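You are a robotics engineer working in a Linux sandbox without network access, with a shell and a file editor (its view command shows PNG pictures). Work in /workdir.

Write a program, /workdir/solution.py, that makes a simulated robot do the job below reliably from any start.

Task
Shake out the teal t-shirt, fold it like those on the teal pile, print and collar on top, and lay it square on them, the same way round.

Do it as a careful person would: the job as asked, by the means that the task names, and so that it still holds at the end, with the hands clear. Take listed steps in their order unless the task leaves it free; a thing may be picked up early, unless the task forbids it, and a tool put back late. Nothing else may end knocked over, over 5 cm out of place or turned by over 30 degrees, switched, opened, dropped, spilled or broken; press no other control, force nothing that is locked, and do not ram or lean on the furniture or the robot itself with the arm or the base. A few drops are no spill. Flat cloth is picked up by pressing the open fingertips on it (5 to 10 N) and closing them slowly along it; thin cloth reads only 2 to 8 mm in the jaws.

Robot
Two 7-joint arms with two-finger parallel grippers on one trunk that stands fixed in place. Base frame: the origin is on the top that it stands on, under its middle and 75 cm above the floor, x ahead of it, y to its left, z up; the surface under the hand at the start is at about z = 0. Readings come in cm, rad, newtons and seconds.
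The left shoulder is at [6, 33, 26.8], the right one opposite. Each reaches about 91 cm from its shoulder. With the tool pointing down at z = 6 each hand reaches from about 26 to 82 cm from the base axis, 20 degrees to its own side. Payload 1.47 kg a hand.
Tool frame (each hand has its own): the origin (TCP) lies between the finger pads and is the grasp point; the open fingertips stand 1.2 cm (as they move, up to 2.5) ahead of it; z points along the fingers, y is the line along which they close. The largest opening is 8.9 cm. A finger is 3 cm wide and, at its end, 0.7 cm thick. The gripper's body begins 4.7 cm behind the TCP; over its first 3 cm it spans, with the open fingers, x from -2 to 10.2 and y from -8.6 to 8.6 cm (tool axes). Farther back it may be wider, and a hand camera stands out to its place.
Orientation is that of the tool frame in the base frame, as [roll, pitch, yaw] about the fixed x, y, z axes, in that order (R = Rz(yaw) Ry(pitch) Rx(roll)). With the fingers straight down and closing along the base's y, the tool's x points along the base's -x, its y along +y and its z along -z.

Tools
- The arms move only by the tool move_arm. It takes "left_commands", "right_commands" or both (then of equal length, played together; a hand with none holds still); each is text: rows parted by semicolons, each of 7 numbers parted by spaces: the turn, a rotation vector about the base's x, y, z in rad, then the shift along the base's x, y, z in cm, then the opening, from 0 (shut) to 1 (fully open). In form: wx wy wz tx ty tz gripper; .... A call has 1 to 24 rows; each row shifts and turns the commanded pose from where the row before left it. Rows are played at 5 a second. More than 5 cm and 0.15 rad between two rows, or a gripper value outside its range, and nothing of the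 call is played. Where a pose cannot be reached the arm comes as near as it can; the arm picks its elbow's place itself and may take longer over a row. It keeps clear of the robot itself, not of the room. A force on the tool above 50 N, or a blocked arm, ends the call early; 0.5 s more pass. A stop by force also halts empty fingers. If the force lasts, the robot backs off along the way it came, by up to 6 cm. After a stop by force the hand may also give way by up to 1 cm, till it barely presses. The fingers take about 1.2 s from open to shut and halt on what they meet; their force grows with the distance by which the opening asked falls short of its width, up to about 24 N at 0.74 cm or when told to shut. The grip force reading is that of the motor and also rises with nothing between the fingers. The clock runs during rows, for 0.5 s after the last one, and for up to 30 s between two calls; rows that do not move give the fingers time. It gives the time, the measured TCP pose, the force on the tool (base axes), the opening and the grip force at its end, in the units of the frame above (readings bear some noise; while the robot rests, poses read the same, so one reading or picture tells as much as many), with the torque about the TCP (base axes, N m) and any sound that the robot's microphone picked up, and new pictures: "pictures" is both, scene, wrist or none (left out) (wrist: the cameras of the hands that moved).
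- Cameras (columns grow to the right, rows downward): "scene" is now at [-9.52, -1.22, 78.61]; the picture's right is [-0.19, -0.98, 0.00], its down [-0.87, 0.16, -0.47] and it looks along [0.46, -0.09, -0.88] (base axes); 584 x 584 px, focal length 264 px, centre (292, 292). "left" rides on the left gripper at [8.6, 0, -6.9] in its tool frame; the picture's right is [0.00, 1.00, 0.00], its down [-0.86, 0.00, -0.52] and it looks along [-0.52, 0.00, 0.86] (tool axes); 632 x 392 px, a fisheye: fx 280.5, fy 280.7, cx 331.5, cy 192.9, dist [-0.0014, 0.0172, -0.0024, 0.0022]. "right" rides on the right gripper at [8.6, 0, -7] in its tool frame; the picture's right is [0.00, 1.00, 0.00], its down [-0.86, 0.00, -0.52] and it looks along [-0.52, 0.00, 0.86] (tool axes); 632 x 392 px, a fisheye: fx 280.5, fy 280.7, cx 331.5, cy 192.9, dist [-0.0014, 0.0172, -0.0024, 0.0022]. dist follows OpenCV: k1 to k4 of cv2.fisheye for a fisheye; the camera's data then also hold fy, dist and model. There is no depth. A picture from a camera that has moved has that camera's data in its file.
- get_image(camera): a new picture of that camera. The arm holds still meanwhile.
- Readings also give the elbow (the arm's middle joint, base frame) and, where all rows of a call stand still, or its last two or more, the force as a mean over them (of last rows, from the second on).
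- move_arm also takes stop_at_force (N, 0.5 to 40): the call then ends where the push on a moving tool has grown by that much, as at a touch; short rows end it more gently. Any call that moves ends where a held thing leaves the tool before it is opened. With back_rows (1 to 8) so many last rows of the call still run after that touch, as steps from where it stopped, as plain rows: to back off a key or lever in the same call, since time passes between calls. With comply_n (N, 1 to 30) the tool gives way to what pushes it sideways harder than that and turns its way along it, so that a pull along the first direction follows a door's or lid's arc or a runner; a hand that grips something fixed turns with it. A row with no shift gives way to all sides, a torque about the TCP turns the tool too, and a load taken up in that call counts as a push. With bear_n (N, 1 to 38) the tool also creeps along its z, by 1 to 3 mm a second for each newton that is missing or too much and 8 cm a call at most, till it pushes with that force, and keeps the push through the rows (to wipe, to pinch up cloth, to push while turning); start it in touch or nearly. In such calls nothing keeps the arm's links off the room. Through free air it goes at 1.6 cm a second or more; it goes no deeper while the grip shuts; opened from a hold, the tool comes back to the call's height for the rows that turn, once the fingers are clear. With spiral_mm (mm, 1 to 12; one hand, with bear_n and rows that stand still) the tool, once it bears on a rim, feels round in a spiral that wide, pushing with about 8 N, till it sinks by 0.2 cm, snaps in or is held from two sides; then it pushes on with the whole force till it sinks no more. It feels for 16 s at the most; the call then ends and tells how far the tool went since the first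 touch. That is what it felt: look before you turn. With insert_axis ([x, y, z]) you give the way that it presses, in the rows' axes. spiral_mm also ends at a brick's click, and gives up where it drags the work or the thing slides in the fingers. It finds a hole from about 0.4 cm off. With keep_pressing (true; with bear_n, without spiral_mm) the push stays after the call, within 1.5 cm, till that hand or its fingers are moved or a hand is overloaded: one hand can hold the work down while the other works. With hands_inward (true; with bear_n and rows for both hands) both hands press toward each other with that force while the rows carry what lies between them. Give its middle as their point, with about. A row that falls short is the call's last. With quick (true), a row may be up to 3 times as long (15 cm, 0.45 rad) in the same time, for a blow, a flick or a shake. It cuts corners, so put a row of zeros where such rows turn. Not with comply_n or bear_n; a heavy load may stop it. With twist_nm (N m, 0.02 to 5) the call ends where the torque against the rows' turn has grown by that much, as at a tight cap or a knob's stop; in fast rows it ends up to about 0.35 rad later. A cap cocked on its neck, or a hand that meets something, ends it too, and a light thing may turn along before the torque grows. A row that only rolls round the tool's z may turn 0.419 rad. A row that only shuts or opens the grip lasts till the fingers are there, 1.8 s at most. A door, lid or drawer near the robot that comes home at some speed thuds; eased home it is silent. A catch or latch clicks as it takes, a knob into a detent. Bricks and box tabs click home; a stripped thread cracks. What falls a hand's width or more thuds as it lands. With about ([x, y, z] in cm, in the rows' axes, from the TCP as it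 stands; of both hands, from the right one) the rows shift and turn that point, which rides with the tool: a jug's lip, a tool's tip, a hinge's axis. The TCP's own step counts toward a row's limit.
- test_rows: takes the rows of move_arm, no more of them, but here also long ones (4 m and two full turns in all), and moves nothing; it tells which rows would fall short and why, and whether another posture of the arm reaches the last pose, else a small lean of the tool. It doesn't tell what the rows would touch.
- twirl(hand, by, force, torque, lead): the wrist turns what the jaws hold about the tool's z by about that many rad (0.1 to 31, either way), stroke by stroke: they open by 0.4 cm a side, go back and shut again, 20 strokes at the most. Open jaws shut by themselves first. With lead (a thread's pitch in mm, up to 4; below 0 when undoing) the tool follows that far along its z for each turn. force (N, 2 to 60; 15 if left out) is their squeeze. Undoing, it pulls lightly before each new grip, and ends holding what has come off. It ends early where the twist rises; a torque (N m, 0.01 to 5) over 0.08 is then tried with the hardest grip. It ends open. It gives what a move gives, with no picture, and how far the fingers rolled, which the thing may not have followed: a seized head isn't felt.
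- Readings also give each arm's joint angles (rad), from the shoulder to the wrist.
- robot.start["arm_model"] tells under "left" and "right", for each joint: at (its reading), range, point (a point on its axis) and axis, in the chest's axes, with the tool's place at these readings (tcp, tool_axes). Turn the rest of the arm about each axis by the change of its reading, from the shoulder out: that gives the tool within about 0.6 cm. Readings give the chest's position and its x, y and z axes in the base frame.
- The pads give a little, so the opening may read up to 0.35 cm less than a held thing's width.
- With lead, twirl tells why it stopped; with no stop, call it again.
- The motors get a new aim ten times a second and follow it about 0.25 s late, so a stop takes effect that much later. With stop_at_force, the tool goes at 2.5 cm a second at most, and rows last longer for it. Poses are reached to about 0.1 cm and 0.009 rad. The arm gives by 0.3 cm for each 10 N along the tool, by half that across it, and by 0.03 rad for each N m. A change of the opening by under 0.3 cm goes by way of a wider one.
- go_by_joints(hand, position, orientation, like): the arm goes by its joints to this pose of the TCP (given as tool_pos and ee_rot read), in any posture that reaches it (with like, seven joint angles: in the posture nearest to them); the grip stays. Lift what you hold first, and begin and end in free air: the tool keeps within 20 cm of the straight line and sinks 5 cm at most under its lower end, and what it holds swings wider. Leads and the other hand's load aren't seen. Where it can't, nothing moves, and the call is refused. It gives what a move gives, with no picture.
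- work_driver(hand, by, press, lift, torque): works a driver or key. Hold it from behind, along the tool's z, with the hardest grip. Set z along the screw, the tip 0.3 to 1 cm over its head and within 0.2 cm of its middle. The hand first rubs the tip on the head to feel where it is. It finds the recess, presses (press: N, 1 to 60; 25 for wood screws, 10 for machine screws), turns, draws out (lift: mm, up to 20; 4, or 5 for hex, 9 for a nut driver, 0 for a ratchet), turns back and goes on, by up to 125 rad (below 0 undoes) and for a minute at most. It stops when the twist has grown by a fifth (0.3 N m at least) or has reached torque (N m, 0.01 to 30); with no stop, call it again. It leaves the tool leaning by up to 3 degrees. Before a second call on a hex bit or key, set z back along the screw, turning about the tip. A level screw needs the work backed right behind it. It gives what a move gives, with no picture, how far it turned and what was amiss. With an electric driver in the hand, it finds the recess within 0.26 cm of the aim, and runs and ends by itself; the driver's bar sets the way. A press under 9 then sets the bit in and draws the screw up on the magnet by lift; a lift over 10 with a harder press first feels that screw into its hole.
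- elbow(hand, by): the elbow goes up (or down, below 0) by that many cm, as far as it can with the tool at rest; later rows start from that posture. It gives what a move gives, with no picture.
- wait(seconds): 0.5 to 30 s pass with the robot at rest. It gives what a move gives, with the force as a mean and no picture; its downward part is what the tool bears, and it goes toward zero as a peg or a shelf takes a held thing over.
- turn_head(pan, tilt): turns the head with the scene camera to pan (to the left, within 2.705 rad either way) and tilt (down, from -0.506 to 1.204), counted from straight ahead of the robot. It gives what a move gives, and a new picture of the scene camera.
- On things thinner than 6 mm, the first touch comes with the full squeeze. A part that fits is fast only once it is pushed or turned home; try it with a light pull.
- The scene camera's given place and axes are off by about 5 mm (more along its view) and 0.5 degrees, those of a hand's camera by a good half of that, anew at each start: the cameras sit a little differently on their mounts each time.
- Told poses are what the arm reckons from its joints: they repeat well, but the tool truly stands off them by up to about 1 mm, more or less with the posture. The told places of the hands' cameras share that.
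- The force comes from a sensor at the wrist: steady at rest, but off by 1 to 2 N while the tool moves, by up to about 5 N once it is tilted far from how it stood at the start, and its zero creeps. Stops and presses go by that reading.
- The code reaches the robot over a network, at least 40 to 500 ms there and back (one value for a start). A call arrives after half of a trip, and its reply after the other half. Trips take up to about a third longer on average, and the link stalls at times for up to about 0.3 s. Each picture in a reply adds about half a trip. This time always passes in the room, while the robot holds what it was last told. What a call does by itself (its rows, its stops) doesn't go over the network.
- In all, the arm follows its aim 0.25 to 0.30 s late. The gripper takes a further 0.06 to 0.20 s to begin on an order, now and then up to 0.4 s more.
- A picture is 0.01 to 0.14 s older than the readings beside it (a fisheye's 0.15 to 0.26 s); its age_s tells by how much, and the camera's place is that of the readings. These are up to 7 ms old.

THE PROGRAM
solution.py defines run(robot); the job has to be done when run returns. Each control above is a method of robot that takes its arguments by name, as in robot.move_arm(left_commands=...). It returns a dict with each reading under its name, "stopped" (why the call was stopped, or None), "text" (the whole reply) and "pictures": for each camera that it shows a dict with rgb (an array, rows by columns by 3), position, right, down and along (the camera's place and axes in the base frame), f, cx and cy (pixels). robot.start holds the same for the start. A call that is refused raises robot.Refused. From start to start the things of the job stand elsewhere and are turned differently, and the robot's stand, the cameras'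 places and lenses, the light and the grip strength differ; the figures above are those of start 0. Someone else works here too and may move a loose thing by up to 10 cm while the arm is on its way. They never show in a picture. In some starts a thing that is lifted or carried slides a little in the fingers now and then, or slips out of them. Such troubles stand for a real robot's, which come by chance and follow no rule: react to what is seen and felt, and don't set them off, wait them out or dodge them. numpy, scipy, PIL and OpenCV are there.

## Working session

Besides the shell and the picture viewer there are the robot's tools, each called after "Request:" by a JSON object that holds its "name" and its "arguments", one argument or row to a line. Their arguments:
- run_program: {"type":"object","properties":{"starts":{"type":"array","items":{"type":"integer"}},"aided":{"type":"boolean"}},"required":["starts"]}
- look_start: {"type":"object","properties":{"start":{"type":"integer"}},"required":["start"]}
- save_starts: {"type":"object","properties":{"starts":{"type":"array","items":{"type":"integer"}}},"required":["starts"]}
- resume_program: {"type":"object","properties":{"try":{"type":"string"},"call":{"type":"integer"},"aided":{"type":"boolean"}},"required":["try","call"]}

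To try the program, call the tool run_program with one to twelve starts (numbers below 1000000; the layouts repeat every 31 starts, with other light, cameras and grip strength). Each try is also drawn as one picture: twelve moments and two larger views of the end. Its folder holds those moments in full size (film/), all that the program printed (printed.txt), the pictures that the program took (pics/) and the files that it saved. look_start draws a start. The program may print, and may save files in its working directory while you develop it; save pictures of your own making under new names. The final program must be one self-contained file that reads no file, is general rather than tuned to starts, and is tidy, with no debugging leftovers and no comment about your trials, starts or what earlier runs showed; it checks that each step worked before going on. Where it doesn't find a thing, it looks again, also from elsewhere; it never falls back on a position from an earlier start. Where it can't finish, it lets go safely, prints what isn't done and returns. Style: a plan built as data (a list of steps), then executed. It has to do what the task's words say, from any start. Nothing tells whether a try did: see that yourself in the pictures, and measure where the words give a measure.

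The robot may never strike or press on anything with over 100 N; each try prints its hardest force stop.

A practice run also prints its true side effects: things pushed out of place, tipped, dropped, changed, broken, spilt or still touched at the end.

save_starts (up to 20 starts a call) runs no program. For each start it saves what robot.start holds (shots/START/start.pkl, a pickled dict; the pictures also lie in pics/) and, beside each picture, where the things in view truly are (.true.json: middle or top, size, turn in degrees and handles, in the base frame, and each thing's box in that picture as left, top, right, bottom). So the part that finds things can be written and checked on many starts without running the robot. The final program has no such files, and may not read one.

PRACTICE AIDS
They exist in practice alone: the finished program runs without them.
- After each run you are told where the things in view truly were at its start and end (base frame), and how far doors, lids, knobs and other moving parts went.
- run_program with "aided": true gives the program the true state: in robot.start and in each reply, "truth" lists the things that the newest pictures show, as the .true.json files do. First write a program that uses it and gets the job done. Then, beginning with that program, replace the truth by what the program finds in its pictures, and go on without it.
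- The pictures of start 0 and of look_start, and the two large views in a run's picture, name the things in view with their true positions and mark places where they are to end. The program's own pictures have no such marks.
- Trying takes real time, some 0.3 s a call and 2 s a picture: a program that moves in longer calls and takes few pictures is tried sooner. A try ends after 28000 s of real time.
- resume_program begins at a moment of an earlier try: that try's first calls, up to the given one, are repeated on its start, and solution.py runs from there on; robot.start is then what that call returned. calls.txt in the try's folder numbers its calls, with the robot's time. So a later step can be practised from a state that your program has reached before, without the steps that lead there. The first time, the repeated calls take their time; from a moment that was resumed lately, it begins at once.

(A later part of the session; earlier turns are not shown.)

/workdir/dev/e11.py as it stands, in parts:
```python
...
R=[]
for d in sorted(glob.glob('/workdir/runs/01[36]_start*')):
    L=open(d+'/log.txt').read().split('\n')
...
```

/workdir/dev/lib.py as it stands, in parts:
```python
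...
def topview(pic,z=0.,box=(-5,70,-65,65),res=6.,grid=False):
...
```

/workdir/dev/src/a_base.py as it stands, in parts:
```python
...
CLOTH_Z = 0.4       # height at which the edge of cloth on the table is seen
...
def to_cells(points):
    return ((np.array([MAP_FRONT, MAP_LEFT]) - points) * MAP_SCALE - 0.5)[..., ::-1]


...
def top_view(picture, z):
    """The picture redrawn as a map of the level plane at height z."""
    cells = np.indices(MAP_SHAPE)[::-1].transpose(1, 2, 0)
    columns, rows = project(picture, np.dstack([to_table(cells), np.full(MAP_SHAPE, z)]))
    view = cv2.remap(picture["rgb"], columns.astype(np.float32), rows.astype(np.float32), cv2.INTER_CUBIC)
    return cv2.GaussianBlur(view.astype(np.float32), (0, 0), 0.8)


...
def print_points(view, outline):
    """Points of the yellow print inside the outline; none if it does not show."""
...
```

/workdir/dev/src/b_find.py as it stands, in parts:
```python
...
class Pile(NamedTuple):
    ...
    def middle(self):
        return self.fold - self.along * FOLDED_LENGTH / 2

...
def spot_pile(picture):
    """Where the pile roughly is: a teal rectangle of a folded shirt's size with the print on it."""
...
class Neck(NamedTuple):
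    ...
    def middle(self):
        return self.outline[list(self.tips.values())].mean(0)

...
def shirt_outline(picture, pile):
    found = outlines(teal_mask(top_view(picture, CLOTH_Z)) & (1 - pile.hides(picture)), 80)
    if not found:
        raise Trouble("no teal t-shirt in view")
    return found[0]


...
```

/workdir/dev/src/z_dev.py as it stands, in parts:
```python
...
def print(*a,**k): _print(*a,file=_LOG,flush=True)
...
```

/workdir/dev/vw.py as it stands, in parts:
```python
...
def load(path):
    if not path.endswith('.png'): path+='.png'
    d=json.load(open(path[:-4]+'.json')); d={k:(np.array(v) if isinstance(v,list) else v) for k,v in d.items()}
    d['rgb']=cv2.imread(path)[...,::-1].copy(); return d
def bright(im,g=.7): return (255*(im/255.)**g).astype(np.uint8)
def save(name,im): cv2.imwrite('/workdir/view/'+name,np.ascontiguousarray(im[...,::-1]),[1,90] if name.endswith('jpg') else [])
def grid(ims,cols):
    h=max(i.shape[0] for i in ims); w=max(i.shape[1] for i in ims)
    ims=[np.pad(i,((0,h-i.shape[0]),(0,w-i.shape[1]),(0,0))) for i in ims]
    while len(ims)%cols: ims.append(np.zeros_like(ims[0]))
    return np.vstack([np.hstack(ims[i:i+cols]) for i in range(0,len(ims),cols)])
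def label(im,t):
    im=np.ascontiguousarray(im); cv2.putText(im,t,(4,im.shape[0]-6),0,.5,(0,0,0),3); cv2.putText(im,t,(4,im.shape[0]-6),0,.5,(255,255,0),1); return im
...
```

Request:
{"name": "run_program", "arguments": {
  "starts": [105,106,107,108,109,110,111,112,113,114,115,116],
  "aided": true
}}

```text
start 105: the program ran to its end; ended at 113 s after 50 calls; force stops 0; side effects: none; picture: runs/018_start105/film.png
truly, at the start (base frame, cm): teal t-shirt middle [27.6, -1.9, 2.1], its own corners (two of the hem, then the upper outer ends) [[20.0, 1.2, 0.2], [31.2, 21.4, 0.2], [48.7, -13.8, 1.8], [11.4, 6.2, 0.3]], the middle of its top edge [25.0, -23.4, 0.2], 40% lying open; folded teal t-shirt middle [36.7, 41.4, 2.9], turned 91.0 degrees; folded teal t-shirt middle [34.9, 40.9, 0.9], turned 89.0 degrees
truly, at the end (base frame, cm): teal t-shirt middle [37.8, 40.8, 5.4], its own corners (two of the hem, then the upper outer ends) [[26.1, 32.7, 5.9], [24.5, 42.8, 4.3], [30.5, 38.9, 5.6], [28.2, 41.8, 6.5]], the middle of its top edge [19.6, 43.1, 4.1], 29% lying open; folded teal t-shirt middle [36.7, 41.4, 2.9], turned 91.0 degrees; folded teal t-shirt middle [34.9, 40.9, 0.9], turned 89.0 degrees

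start 106: the program ran to its end; ended at 119 s after 49 calls; force stops 0; side effects: none; picture: runs/018_start106/film.png
truly, at the start (base frame, cm): teal t-shirt middle [34.0, -0.6, 2.1], its own corners (two of the hem, then the upper outer ends) [[26.4, 2.7, 0.2], [38.3, 22.5, 0.2], [54.7, -13.2, 1.8], [18.0, 8.0, 0.3]], the middle of its top edge [30.7, -22.0, 0.2], 40% lying open; folded teal t-shirt middle [36.7, 41.4, 2.9], turned 91.0 degrees; folded teal t-shirt middle [34.9, 40.9, 0.9], turned 89.0 degrees
truly, at the end (base frame, cm): teal t-shirt middle [37.5, 42.2, 5.3], its own corners (two of the hem, then the upper outer ends) [[25.1, 31.3, 4.2], [23.4, 47.4, 4.5], [26.5, 42.2, 4.7], [28.5, 42.2, 6.2]], the middle of its top edge [19.5, 42.0, 4.1], 29% lying open; folded teal t-shirt middle [36.7, 41.4, 2.9], turned 91.0 degrees; folded teal t-shirt middle [34.9, 40.9, 0.9], turned 89.0 degrees

start 107: the program ran to its end; ended at 102 s after 50 calls; force stops 0; side effects: none; picture: runs/018_start107/film.png
truly, at the start (base frame, cm): teal t-shirt middle [29.4, -1.7, 2.1], its own corners (two of the hem, then the upper outer ends) [[21.9, 1.7, 0.2], [33.9, 21.4, 0.2], [50.0, -14.5, 1.8], [13.5, 7.1, 0.3]], the middle of its top edge [25.9, -23.1, 0.2], 40% lying open; folded teal t-shirt middle [36.7, 41.4, 2.9], turned 91.0 degrees; folded teal t-shirt middle [34.9, 40.9, 0.9], turned 89.0 degrees; circuit card middle [26.9, -51.5, 4.0], turned 90.0 degrees
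truly, at the end (base frame, cm): teal t-shirt middle [37.8, 42.3, 5.3], its own corners (two of the hem, then the upper outer ends) [[22.5, 30.0, 5.4], [23.3, 42.9, 4.5], [25.4, 40.8, 6.3], [29.7, 42.7, 6.2]], the middle of its top edge [21.2, 43.8, 4.1], 28% lying open; folded teal t-shirt middle [36.7, 41.4, 2.9], turned 91.0 degrees; folded teal t-shirt middle [34.9, 40.9, 0.9], turned 89.0 degrees

start 108: the program ran to its end; ended at 91 s after 43 calls; force stops 0; side effects: none; picture: runs/018_start108/film.png
truly, at the start (base frame, cm): teal t-shirt middle [28.6, -2.1, 2.1], its own corners (two of the hem, then the upper outer ends) [[20.9, 0.9, 0.2], [31.8, 21.2, 0.2], [49.9, -13.7, 1.8], [12.2, 5.7, 0.3]], the middle of its top edge [26.4, -23.7, 0.2], 40% lying open; folded teal t-shirt middle [36.7, 41.4, 2.9], turned 91.0 degrees; folded teal t-shirt middle [34.9, 40.9, 0.9], turned 89.0 degrees; circuit card middle [26.9, -51.5, 4.0], turned 90.0 degrees; microphone capsule middle [19.8, -51.5, 3.4], turned 90.0 degrees
truly, at the end (base frame, cm): teal t-shirt middle [45.7, -49.5, 2.0], its own corners (two of the hem, then the upper outer ends) [[48.9, -52.6, 0.1], [48.6, -25.9, 0.8], [36.9, -29.2, 0.1], [49.8, -46.0, 2.4]], the middle of its top edge [50.7, -37.4, 0.2], 26% lying open; rubber damper middle [24.0, -60.0, 0.5], turned 90.0 degrees; circuit card middle [26.9, -51.5, 4.0], turned 90.0 degrees; folded teal t-shirt middle [36.7, 41.4, 2.9], turned 91.0 degrees; microphone chassis on its stand middle [17.0, -73.0, 5.6], turned 90.0 degrees; folded teal t-shirt middle [34.9, 40.9, 0.9], turned 89.0 degrees; microphone capsule middle [19.8, -51.5, 3.4], turned 90.0 degrees; trim ring middle [24.0, -95.5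, 0.5], turned 90.0 degrees; parts rack middle [17.0, -51.5, 2.2], turned 90.0 degrees; pop screen middle [9.5, -51.5, 10.3], turned 90.0 degrees; capsule deck middle [9.5, -60.0, 1.8], turned 90.0 degrees

start 109: the program ran to its end; ended at 101 s after 49 calls; force stops 0; side effects: none; picture: runs/018_start109/film.png
truly, at the start (base frame, cm): teal t-shirt middle [31.8, -4.8, 2.1], its own corners (two of the hem, then the upper outer ends) [[23.9, -2.4, 0.2], [33.1, 18.7, 0.2], [54.0, -14.6, 1.8], [14.8, 1.7, 0.3]], the middle of its top edge [31.3, -26.4, 0.2], 40% lying open; folded teal t-shirt middle [36.7, 41.4, 2.9], turned 91.0 degrees; folded teal t-shirt middle [34.9, 40.9, 0.9], turned 89.0 degrees
truly, at the end (base frame, cm): teal t-shirt middle [37.3, 41.5, 5.2], its own corners (two of the hem, then the upper outer ends) [[22.7, 28.2, 5.2], [23.0, 43.1, 5.3], [28.1, 37.7, 5.6], [27.7, 40.5, 6.3]], the middle of its top edge [19.7, 44.5, 4.1], 29% lying open; folded teal t-shirt middle [36.7, 41.4, 2.9], turned 91.0 degrees; folded teal t-shirt middle [34.9, 40.9, 0.9], turned 89.0 degrees

start 110: the program ran to its end; ended at 117 s after 51 calls; force stops 0; side effects: none; picture: runs/018_start110/film.png
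truly, at the start (base frame, cm): teal t-shirt middle [29.7, -3.2, 2.1], its own corners (two of the hem, then the upper outer ends) [[22.0, -0.2, 0.2], [33.0, 20.1, 0.2], [51.0, -14.9, 1.8], [13.3, 4.7, 0.3]], the middle of its top edge [27.4, -24.7, 0.2], 40% lying open; folded teal t-shirt middle [36.6, 41.4, 2.9], turned 91.0 degrees; folded teal t-shirt middle [34.9, 40.9, 0.9], turned 89.0 degrees
truly, at the end (base frame, cm): teal t-shirt middle [37.6, 42.0, 5.2], its own corners (two of the hem, then the upper outer ends) [[24.7, 30.7, 5.5], [22.6, 43.3, 4.4], [27.0, 39.1, 5.6], [29.4, 42.4, 6.0]], the middle of its top edge [20.3, 43.4, 4.1], 28% lying open; folded teal t-shirt middle [36.7, 41.4, 2.9], turned 91.0 degrees; folded teal t-shirt middle [34.9, 40.9, 0.9], turned 89.0 degrees

start 111: the program ran to its end; ended at 110 s after 48 calls; force stops 0; side effects: none; picture: runs/018_start111/film.png
truly, at the start (base frame, cm): teal t-shirt middle [28.8, -7.4, 2.1], its own corners (two of the hem, then the upper outer ends) [[21.5, -3.5, 0.2], [34.9, 15.4, 0.2], [48.5, -21.5, 1.8], [13.5, 2.4, 0.3]], the middle of its top edge [23.9, -28.5, 0.2], 40% lying open; folded teal t-shirt middle [36.7, 36.4, 2.9], turned 91.0 degrees; folded teal t-shirt middle [34.9, 35.9, 0.9], turned 89.0 degrees; circuit card middle [26.9, -56.5, 4.0], turned 90.0 degrees
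truly, at the end (base frame, cm): teal t-shirt middle [37.7, 36.8, 5.2], its own corners (two of the hem, then the upper outer ends) [[24.2, 23.2, 6.6], [22.9, 36.5, 5.2], [28.2, 33.5, 4.7], [29.6, 39.6, 5.9]], the middle of its top edge [20.0, 39.9, 4.1], 29% lying open; folded teal t-shirt middle [36.7, 36.4, 2.9], turned 91.0 degrees; folded teal t-shirt middle [34.9, 35.9, 0.9], turned 89.0 degrees

start 112: the program ran to its end; ended at 94 s after 43 calls; force stops 0; side effects: none; picture: runs/018_start112/film.png
truly, at the start (base frame, cm): teal t-shirt middle [32.0, -1.4, 2.1], its own corners (two of the hem, then the upper outer ends) [[24.5, 2.1, 0.2], [36.8, 21.6, 0.2], [52.4, -14.4, 1.8], [16.2, 7.6, 0.3]], the middle of its top edge [28.3, -22.7, 0.2], 40% lying open; folded teal t-shirt middle [36.7, 41.4, 2.9], turned 91.0 degrees; folded teal t-shirt middle [34.9, 40.9, 0.9], turned 89.0 degrees
truly, at the end (base frame, cm): teal t-shirt middle [46.1, -49.7, 2.3], its own corners (two of the hem, then the upper outer ends) [[48.5, -51.8, 0.2], [55.0, -29.5, 0.5], [40.4, -30.2, 0.1], [52.3, -46.6, 1.7]], the middle of its top edge [49.4, -38.4, 0.3], 23% lying open; rubber damper middle [24.0, -60.0, 0.5], turned 90.0 degrees; circuit card middle [26.9, -51.5, 4.0], turned 90.0 degrees; folded teal t-shirt middle [36.7, 41.4, 2.9], turned 91.0 degrees; microphone chassis on its stand middle [17.0, -73.0, 5.6], turned 90.0 degrees; folded teal t-shirt middle [34.9, 40.9, 0.9], turned 89.0 degrees; microphone capsule middle [19.8, -51.5, 3.4], turned 90.0 degrees; parts rack middle [17.0, -51.5, 2.2], turned 90.0 degrees; trim ring middle [24.0, -95.5, 0.5], turned 90.0 degrees; pop screen middle [9.5, -51.5, 10.3], turned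 90.0 degrees; capsule deck middle [9.5, -60.0, 1.8], turned 90.0 degrees

start 113: the program ran to its end; ended at 122 s after 50 calls; force stops 0; side effects: none; picture: runs/018_start113/film.png
truly, at the start (base frame, cm): teal t-shirt middle [31.3, -1.1, 2.1], its own corners (two of the hem, then the upper outer ends) [[23.8, 2.4, 0.2], [36.0, 22.0, 0.2], [51.8, -14.0, 1.8], [15.4, 7.7, 0.3]], the middle of its top edge [27.7, -22.5, 0.2], 40% lying open; folded teal t-shirt middle [36.6, 41.4, 2.9], turned 91.0 degrees; folded teal t-shirt middle [34.9, 40.9, 0.9], turned 89.0 degrees
truly, at the end (base frame, cm): teal t-shirt middle [37.2, 41.9, 5.1], its own corners (two of the hem, then the upper outer ends) [[24.2, 24.5, 5.7], [22.0, 44.0, 4.7], [28.2, 39.2, 4.8], [27.9, 40.5, 6.3]], the middle of its top edge [19.9, 46.2, 4.1], 30% lying open; folded teal t-shirt middle [36.7, 41.4, 2.9], turned 91.0 degrees; folded teal t-shirt middle [34.9, 40.9, 0.9], turned 89.0 degrees

start 114: the program ran to its end; ended at 104 s after 49 calls; force stops 0; side effects: none; picture: runs/018_start114/film.png
truly, at the start (base frame, cm): teal t-shirt middle [27.7, -8.9, 2.1], its own corners (two of the hem, then the upper outer ends) [[19.8, -6.4, 0.2], [29.3, 14.6, 0.2], [49.8, -18.9, 1.8], [10.8, -2.2, 0.3]], the middle of its top edge [27.0, -30.5, 0.2], 40% lying open; folded teal t-shirt middle [36.7, 36.4, 2.9], turned 91.0 degrees; folded teal t-shirt middle [34.9, 35.9, 0.9], turned 89.0 degrees
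truly, at the end (base frame, cm): teal t-shirt middle [38.2, 36.6, 5.2], its own corners (two of the hem, then the upper outer ends) [[25.0, 23.9, 4.1], [26.1, 38.6, 6.4], [29.9, 34.7, 4.4], [28.9, 38.2, 6.3]], the middle of its top edge [20.2, 39.4, 4.1], 29% lying open; folded teal t-shirt middle [36.7, 36.4, 2.9], turned 91.0 degrees; folded teal t-shirt middle [34.9, 35.9, 0.9], turned 89.0 degrees

start 115: the program ran to its end; ended at 119 s after 49 calls; force stops 0; side effects: none; picture: runs/018_start115/film.png
truly, at the start (base frame, cm): teal t-shirt middle [28.7, -3.6, 2.1], its own corners (two of the hem, then the upper outer ends) [[21.5, 0.4, 0.2], [34.9, 19.1, 0.2], [48.3, -17.8, 1.8], [13.5, 6.3, 0.3]], the middle of its top edge [23.7, -24.6, 0.2], 40% lying open; folded teal t-shirt middle [36.7, 41.4, 2.9], turned 91.0 degrees; folded teal t-shirt middle [34.9, 40.9, 0.9], turned 89.0 degrees
truly, at the end (base frame, cm): teal t-shirt middle [37.4, 42.2, 5.4], its own corners (two of the hem, then the upper outer ends) [[24.1, 34.7, 4.1], [23.9, 44.4, 4.5], [29.6, 40.0, 4.5], [28.9, 47.8, 6.2]], the middle of its top edge [18.8, 44.4, 4.1], 29% lying open; folded teal t-shirt middle [36.7, 41.4, 2.9], turned 91.0 degrees; folded teal t-shirt middle [34.9, 40.9, 0.9], turned 89.0 degrees

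start 116: the program ran to its end; ended at 115 s after 50 calls; force stops 0; side effects: none; picture: runs/018_start116/film.png
truly, at the start (base frame, cm): teal t-shirt middle [27.9, -1.5, 2.1], its own corners (two of the hem, then the upper outer ends) [[20.3, 1.6, 0.2], [31.4, 21.8, 0.2], [49.1, -13.3, 1.8], [11.6, 6.5, 0.3]], the middle of its top edge [25.4, -23.0, 0.2], 40% lying open; folded teal t-shirt middle [36.7, 41.4, 2.9], turned 91.0 degrees; folded teal t-shirt middle [34.9, 40.9, 0.9], turned 89.0 degrees; circuit card middle [26.9, -51.5, 4.0], turned 90.0 degrees
truly, at the end (base frame, cm): teal t-shirt middle [36.6, 41.7, 5.3], its own corners (two of the hem, then the upper outer ends) [[22.7, 25.4, 5.3], [22.7, 47.4, 4.4], [26.4, 40.4, 4.6], [28.9, 40.2, 6.8]], the middle of its top edge [19.4, 42.5, 4.1], 29% lying open; folded teal t-shirt middle [36.7, 41.4, 2.9], turned 91.0 degrees; folded teal t-shirt middle [34.9, 40.9, 0.9], turned 89.0 degrees
```

```bash
cd /workdir/dev; cat > e12.py <<'P'
import re,glob,json,sys,numpy as np
from vw import *
run=int(sys.argv[1]); ims=[]
np.set_printoptions(precision=1,suppress=True,linewidth=200)
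for d in sorted(glob.glob(f'/workdir/runs/{run:03d}_start*'),key=lambda d:int(d.split('start')[1])):
    s=d.split('start')[1]; log=open(d+'/log.txt').read(); L=log.split('\n')
    var=(re.findall(r'variant (.*)',log) or [''])[0]
    W=[];p=''
    for l in L:
        m=re.match(r'#\d+ \[.*?\] (\S+) .*? w([\d.]+) .*? w([\d.]+)',l)
        if m and float(m[2])<1.2 and float(m[3])<1.2 and ('pinch' in l or m[1] in('spread','fold_sides','halve')):
            w=f'{m[2][2:]}/{m[3][2:]}'
            if 'pinch' in l: W.append('| '+w)
            elif not W[-1].endswith(w): W.append(w)
    f=[i for i,l in enumerate(L) if ' fold_sides :' in l]
    t=json.loads(L[f[3]+1][9:]) if len(f)>3 and 'truth' in L[f[3]+1] else None
    T=[json.loads(l[9:]) for l in L if l.startswith('   truth')]
    print(s,var,*W); print('   ',*[l[6:] for l in L if l.startswith('strip')], *(['| hemx %.1f %.1f neck %.1f'%(t['own_corners'][0][0],t['own_corners'][1][0],t['neck'][0]),'top',T[-1]['top_z']] if t else []))
    for l in L:
        if re.match('Could|Not|REF|Trace',l) or 'STOP' in l: print('    ',l[:200])
    m=re.findall(r'pile \[([\d.]+), ([\d.]+)\]',log)
    if not m: continue
    y=float(m[-1][1])
    best=[f for f in sorted(glob.glob(d+'/pics/*_left.png')) if abs(load(f)['position'][1]-y)<4 and load(f)['position'][2]>40]
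    if len(best)<2: continue
    im=np.ascontiguousarray(bright(topview(load(best[-1]),5.8,box=(14,60,y-20,y+20),res=9.),.6))
    cv2.rectangle(im,(int((20-13.25)*9),int((60-54.3)*9)),(int((20+13.25)*9),int((60-20)*9)),(255,0,0),1)
    ims.append(label(im,f'{s} {var}'))
save('v.jpg',grid(ims,4))
P
python3 e12.py 18
```

```text
105  | 48/48 40/44 | 36/36 | 68/68 64/64
    collar [ 39.5 -46.6] dir 89.3 L 67.8 8:-14.0/11.3 20:-14.0/11.9 35:-14.3/12.5 50:-14.6/12.7 63:-15.0/12.3 | hemx 49.8 39.1 neck 39.5 top 7.9
106 _GRIP=0.78 FORCE=8 | 32/43 29/36 | 40/36 36/36 | 12/76 04/72 08/72
    collar [ 39.7 -45.8] dir 89.5 L 68.5 8:-13.9/12.2 20:-13.7/12.8 35:-14.0/12.6 50:-13.9/13.1 63:-14.0/12.4 | hemx 47.5 38.2 neck 39.7 top 7.8
107 INSET=5.4 | 32/48 24/45 | 35/35 | 77/67 67/64
    collar [ 40.8 -46.6] dir 90.2 L 68.2 8:-13.5/11.8 20:-13.2/12.5 35:-13.4/12.9 50:-13.8/13.1 63:-14.4/13.0 | hemx 50.1 40.0 neck 40.5 top 8.1
108 INSET=4.6 _GRIP=0.62 | 37/37 31/31 | 37/65 37/37 | 65/61 61/48
    collar [ 39.9 -45.6] dir 89.9 L 66.9 8:-13.9/11.3 20:-14.2/12.0 35:-14.3/12.4 50:-14.3/12.2 63:-14.9/12.9 | hemx 49.3 38.2 neck 39.5 top 5.5
     Could not fold it in half: the right hand holds too little cloth.
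109  | 32/41 28/36 | 36/43 36/41 | 84/64 71/60
    collar [ 39.7 -45.8] dir 89.3 L 67.7 8:-14.2/12.4 20:-13.9/13.2 35:-14.1/13.2 50:-14.3/13.4 63:-14.8/13.6 | hemx 48.6 38.7 neck 39.5 top 8.0
110 _GRIP=0.78 FORCE=8 | 39/39 35/35 | 43/51 39/43 | 62/70 62/66
    collar [ 40.8 -47.4] dir 90.2 L 68.6 8:-13.0/12.0 20:-13.0/13.0 35:-13.2/13.4 50:-13.4/13.7 63:-14.0/13.4 | hemx 48.9 39.5 neck 40.3 top 7.9
     Could not see that it lies square: the shirt overhangs the pile by 3.1 cm.
111 INSET=5.4 | 36/48 32/44 | 48/36 44/36 | 72/72 68/64
    collar [ 40.3 -51.8] dir 90.0 L 68.1 8:-13.9/11.9 20:-13.9/12.2 35:-14.1/12.6 50:-14.3/12.1 63:-14.6/12.7 | hemx 49.7 40.0 neck 39.8 top 7.6
112 INSET=4.6 _GRIP=0.62 | 48/56 41/32 | 48/36 44/36 41/36 44/36 | 65/68 48/65
    collar [ 41.  -46.5] dir 90.6 L 67.3 8:-13.1/11.9 20:-13.3/12.6 35:-13.6/13.0 50:-13.9/12.8 63:-13.7/13.1 | hemx 50.0 39.0 neck 40.4 top 6.5
     Could not fold it in half: the left hand holds too little cloth.
113  | 37/48 33/44 | 41/37 37/37 | 70/70 67/67
    collar [ 39.4 -45.9] dir 90.2 L 68.5 8:-14.4/11.3 20:-14.5/12.3 35:-14.9/12.7 50:-15.1/12.7 63:-15.2/12.6 | hemx 50.6 39.1 neck 39.3 top 7.6
114 _GRIP=0.78 FORCE=8 | 35/40 28/35 | 40/35 35/35 | 75/80 72/80
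    collar [ 39.8 -51.9] dir 89.5 L 69.2 8:-14.0/12.1 20:-14.1/12.7 35:-14.2/12.8 50:-14.4/12.7 63:-14.6/13.1 | hemx 48.0 38.8 neck 39.6 top 7.6
115 INSET=5.4 | 36/43 26/36 | 40/40 40/36 | 69/63 63/63
    collar [ 40.7 -45.7] dir 89.4 L 66.9 8:-13.7/12.1 20:-12.7/12.6 35:-13.1/12.8 50:-13.1/12.3 63:-13.6/12.9 | hemx 48.1 34.6 neck 40.1 top 7.7
116 INSET=4.6 _GRIP=0.62 | 48/48 28/39 | 48/44 44/39 | 69/69 64/64
    collar [ 39.2 -48.1] dir 89.5 L 69.6 8:-14.3/11.5 20:-14.2/12.1 35:-14.4/12.4 50:-14.4/12.4 63:-14.7/12.5 | hemx 50.2 41.8 neck 39.7 top 7.6
```

View /workdir/view/v.jpg

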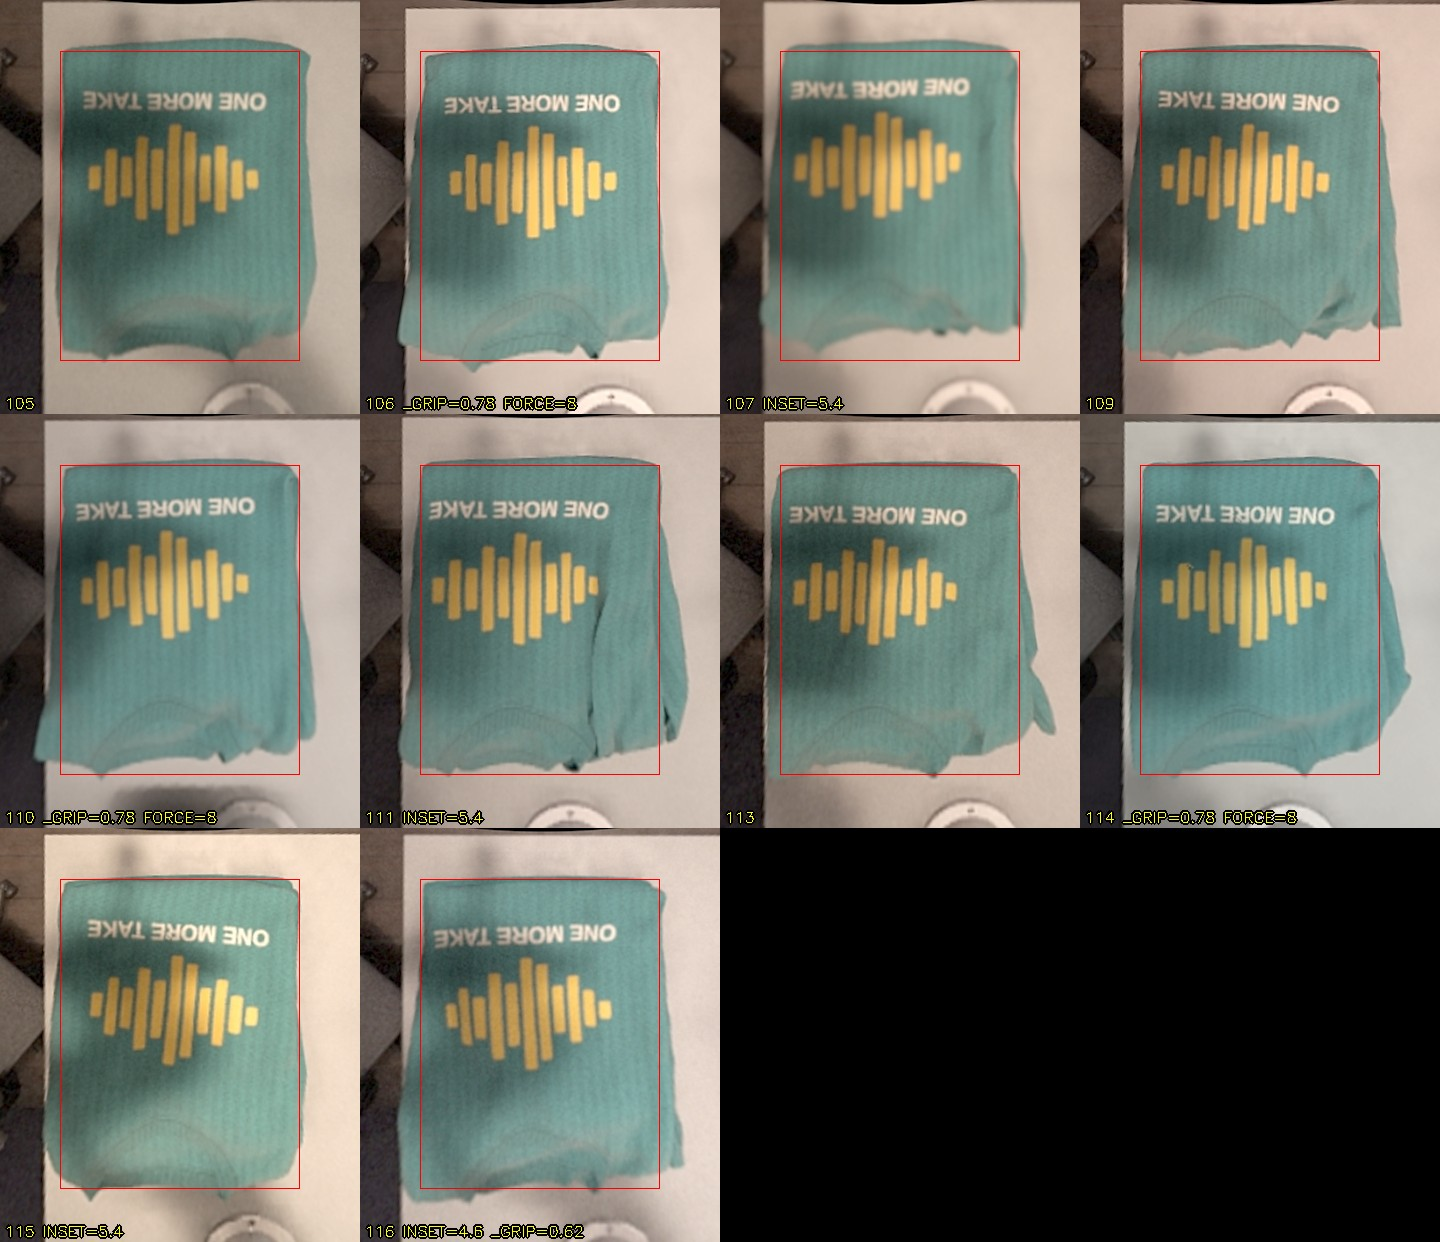

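```bash
cd /workdir/dev; sed -i 's/01\[36\]_start\*/018_start*/' e11.py; python3 e11.py; grep -h "take_by_fold_line pinch" ../runs/018*/log.txt | sed -E 's/ e\[[^]]*\]//g; s/ q7 [-0-9.]+//g'| cut -c1-150; python3 - <<'P'
from vw import *
exec(open('src/a_base.py').read()+open('src/b_find.py').read())
ims=[]
for s in ('018_start105','018_start113','018_start115','018_start116'):
    d=f'/workdir/runs/{s}'
    pile=spot_pile(load(sorted(glob.glob(d+'/pics/*_scene.png'))[0]))
    pr,pl=(load(sorted(glob.glob(d+f'/pics/*_{c}.png'))[3]) for c in('right','left'))
    v=top_view(pr,CLOTH_Z); o=shirt_outline(pr,pile); P=print_points(v,o)
    w=top_view(pl,CLOTH_Z); k=int(to_cells(np.array([40,pile.middle[1]-50.8+4]))[0]); v[:,:k]=w[:,:k]
    v=np.ascontiguousarray(bright(np.clip(v,0,255).astype(np.uint8),.6))
    for x in range(20,61,10): r=int(to_cells(np.array([x,0.]))[1]); v[r,::3]=(255,255,255)
    ims.append(label(cv2.resize(v[:320,200:780],None,fx=1.3,fy=1.3),s))
save('v.jpg',grid(ims,2))
P
```

```text
018_start105 pinch 54.6 hang 6.4 lie 3.6 | end 61.0 far [60.9 22.6 -1.3] print 36.8..49.8 axis -5.9 neck 38.2 hemdir 3.0 near 17.9 nearflap 12.1 neck after 39.5
018_start106 pinch 53.6 hang 8.3 lie 5.9 | end 61.9 far [60.4 23.3 -1.2] print 34.9..48.8 axis -3.2 neck 37.2 hemdir 2.2 near 17.7 nearflap 11.2 neck after 39.7
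018_start107 pinch 53.7 hang 6.3 lie 3.3 | end 60.0 far [59.7 24.6  0.2] print 35.9..48.8 axis -4.6 neck 37.9 hemdir 4.7 near 17.8 nearflap 13.0 neck after 40.5
018_start108 pinch 53.5 hang 6.9 lie 4.1 | end 60.4 far [59.8 24.9  0.2] print 35.9..48.6 axis -4.1 neck 37.7 hemdir 4.0 near 18.2 nearflap 11.2 neck after 39.5
018_start109 pinch 53.8 hang 7.4 lie 4.8 | end 61.2 far [60.8 23.8 -0.4] print 35.0..48.9 axis -1.8 neck 37.3 hemdir 2.3 near 18.5 nearflap 11.7 neck after 39.5
018_start110 pinch 53.6 hang 7.3 lie 4.5 | end 60.9 far [60.4 23.6  0.1] print 35.9..48.6 axis -3.9 neck 37.4 hemdir 5.2 near 17.8 nearflap 12.5 neck after 40.3
018_start111 pinch 53.9 hang 6.8 lie 3.7 | end 60.7 far [59.9 19.4  0.2] print 35.9..48.9 axis -5.8 neck 38.0 hemdir 3.9 near 18.7 nearflap 13.0 neck after 39.8
018_start112 pinch 54.0 hang 5.8 lie 3.4 | end 59.8 far [60.2 24.1  0.1] print 36.1..49.1 axis -4.8 neck 37.7 hemdir 3.4 near 18.3 nearflap 12.0 neck after 40.4
018_start113 pinch 54.0 hang 4.7 lie 2.8 | end 58.7 far [59.9 25.3  0.2] print 36.1..49.0 axis -5.7 neck 38.0 hemdir 5.2 near 18.4 nearflap 12.1 neck after 39.3
018_start114 pinch 54.4 hang 8.2 lie 5.4 | end 62.6 far [60.7 18.3 -1.3] print 36.8..49.6 axis -5.4 neck 37.7 hemdir 2.9 near 18.0 nearflap 11.8 neck after 39.6
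018_start115 pinch 55.6 hang 7.6 lie 5.3 | end 63.2 far [61.1 20.9 -1.9] print 36.9..51.1 axis -4.4 neck 38.6 hemdir -2.6 near 18.3 nearflap 7.6 neck after 40.1
018_start116 pinch 54.8 hang 5.1 lie 3.2 | end 59.9 far [59.4 24.   0.2] print 33.9..49.8 axis -0.7 neck 38.2 hemdir 4.4 near 19.0 nearflap 14.8 neck after 39.7
sd 1.2044766037117074 60.85833333333334
[1] [0.95, 14.26] 1.01
[4] [-0.95, 78.24] 1.15
[6] [0.89, 12.86] 1.08
[1, 2] [2.09, -2.75, 62.08] 0.73
[1, 3] [-0.31, -0.56, 77.77] 0.74
[1, 4] [1.13, -1.44, 31.42] 0.87
[1, 5] [0.95, 0.01, 14.28] 1.01
[3, 4] [-0.47, -0.93, 79.24] 0.66
[1, 3, 4] [0.01, -0.47, -0.93, 78.94] 0.66
[1, 2, 4] [2.02, -2.32, -0.89, 65.13] 0.66
1 11.632125000000007 1.0136260750509236
4 42.627016943340145 1.3641308879716405
6 6.733333333333334 1.0849987199173199
#21 [42.7/612] take_by_fold_line pinch: l[54.8 18.6  2.7] w0.36 F[-1.2 -0.1  8.8] r[ 52.7 -39.1   2.7] w0.36 F[1.  0.2 7.9] 
#21 [45.5/555] take_by_fold_line pinch: l[53.6 19.9  2.7] w0.40 F[-0.3 -0.9  6.9] r[ 51.6 -37.9   2.7] w0.36 F[-0.6  0.   7. ] 
#21 [38.5/562] take_by_fold_line pinch: l[53.9 19.9  2.8] w0.35 F[-0.7  0.2  6.7] r[ 52.1 -37.6   2.8] w0.35 F[-0.6 -0.2  6.5] 
#21 [38.7/603] take_by_fold_line pinch: l[53.6 20.5  2.8] w0.37 F[-0.8 -0.3  8.6] r[ 51.9 -36.8   2.7] w0.65 F[-0.5  0.2  6.8] 
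#21 [38.6/558] take_by_fold_line pinch: l[53.9 19.8  2.7] w0.36 F[-0.2 -0.6  6.2] r[ 51.6 -37.9   2.7] w0.43 F[1.1 0.3 6.4] 
#21 [45.1/688] take_by_fold_line pinch: l[53.8 19.7  2.7] w0.43 F[-0.1  0.5  6.7] r[ 51.6 -38.4   2.8] w0.51 F[-0.2  0.   7.1] 
#21 [44.0/674] take_by_fold_line pinch: l[53.9 15.1  2.7] w0.48 F[-0.2  0.2  6.6] r[ 52.4 -42.7   2.8] w0.36 F[ 0.8 -0.5  5.6] 
#21 [41.6/666] take_by_fold_line pinch: l[54.1 20.4  2.8] w0.48 F[-0.3 -0.4  6.6] r[ 51.9 -37.    2.7] w0.36 F[-0.7  0.2  6.8] 
#21 [46.5/628] take_by_fold_line pinch: l[54.  21.4  2.7] w0.41 F[-0.7 -0.7  6.7] r[ 52.3 -36.5   2.7] w0.37 F[0.7 0.1 6.1] 
#21 [37.6/519] take_by_fold_line pinch: l[54.5 14.6  2.7] w0.40 F[-1.2 -0.6  6.6] r[ 52.  -43.3   2.7] w0.35 F[ 1.  -0.8  6.2] 
#21 [46.6/665] take_by_fold_line pinch: l[55.9 17.6  2.7] w0.40 F[-0.8 -0.9  6.5] r[ 52.9 -38.9   2.8] w0.40 F[0.3 1.2 6.7] 
#21 [43.0/681] take_by_fold_line pinch: l[54.8 20.7  2.8] w0.48 F[-0.2 -0.5  6.3] r[ 52.4 -37.3   2.7] w0.44 F[-0.8  0.4  7.3] 
```

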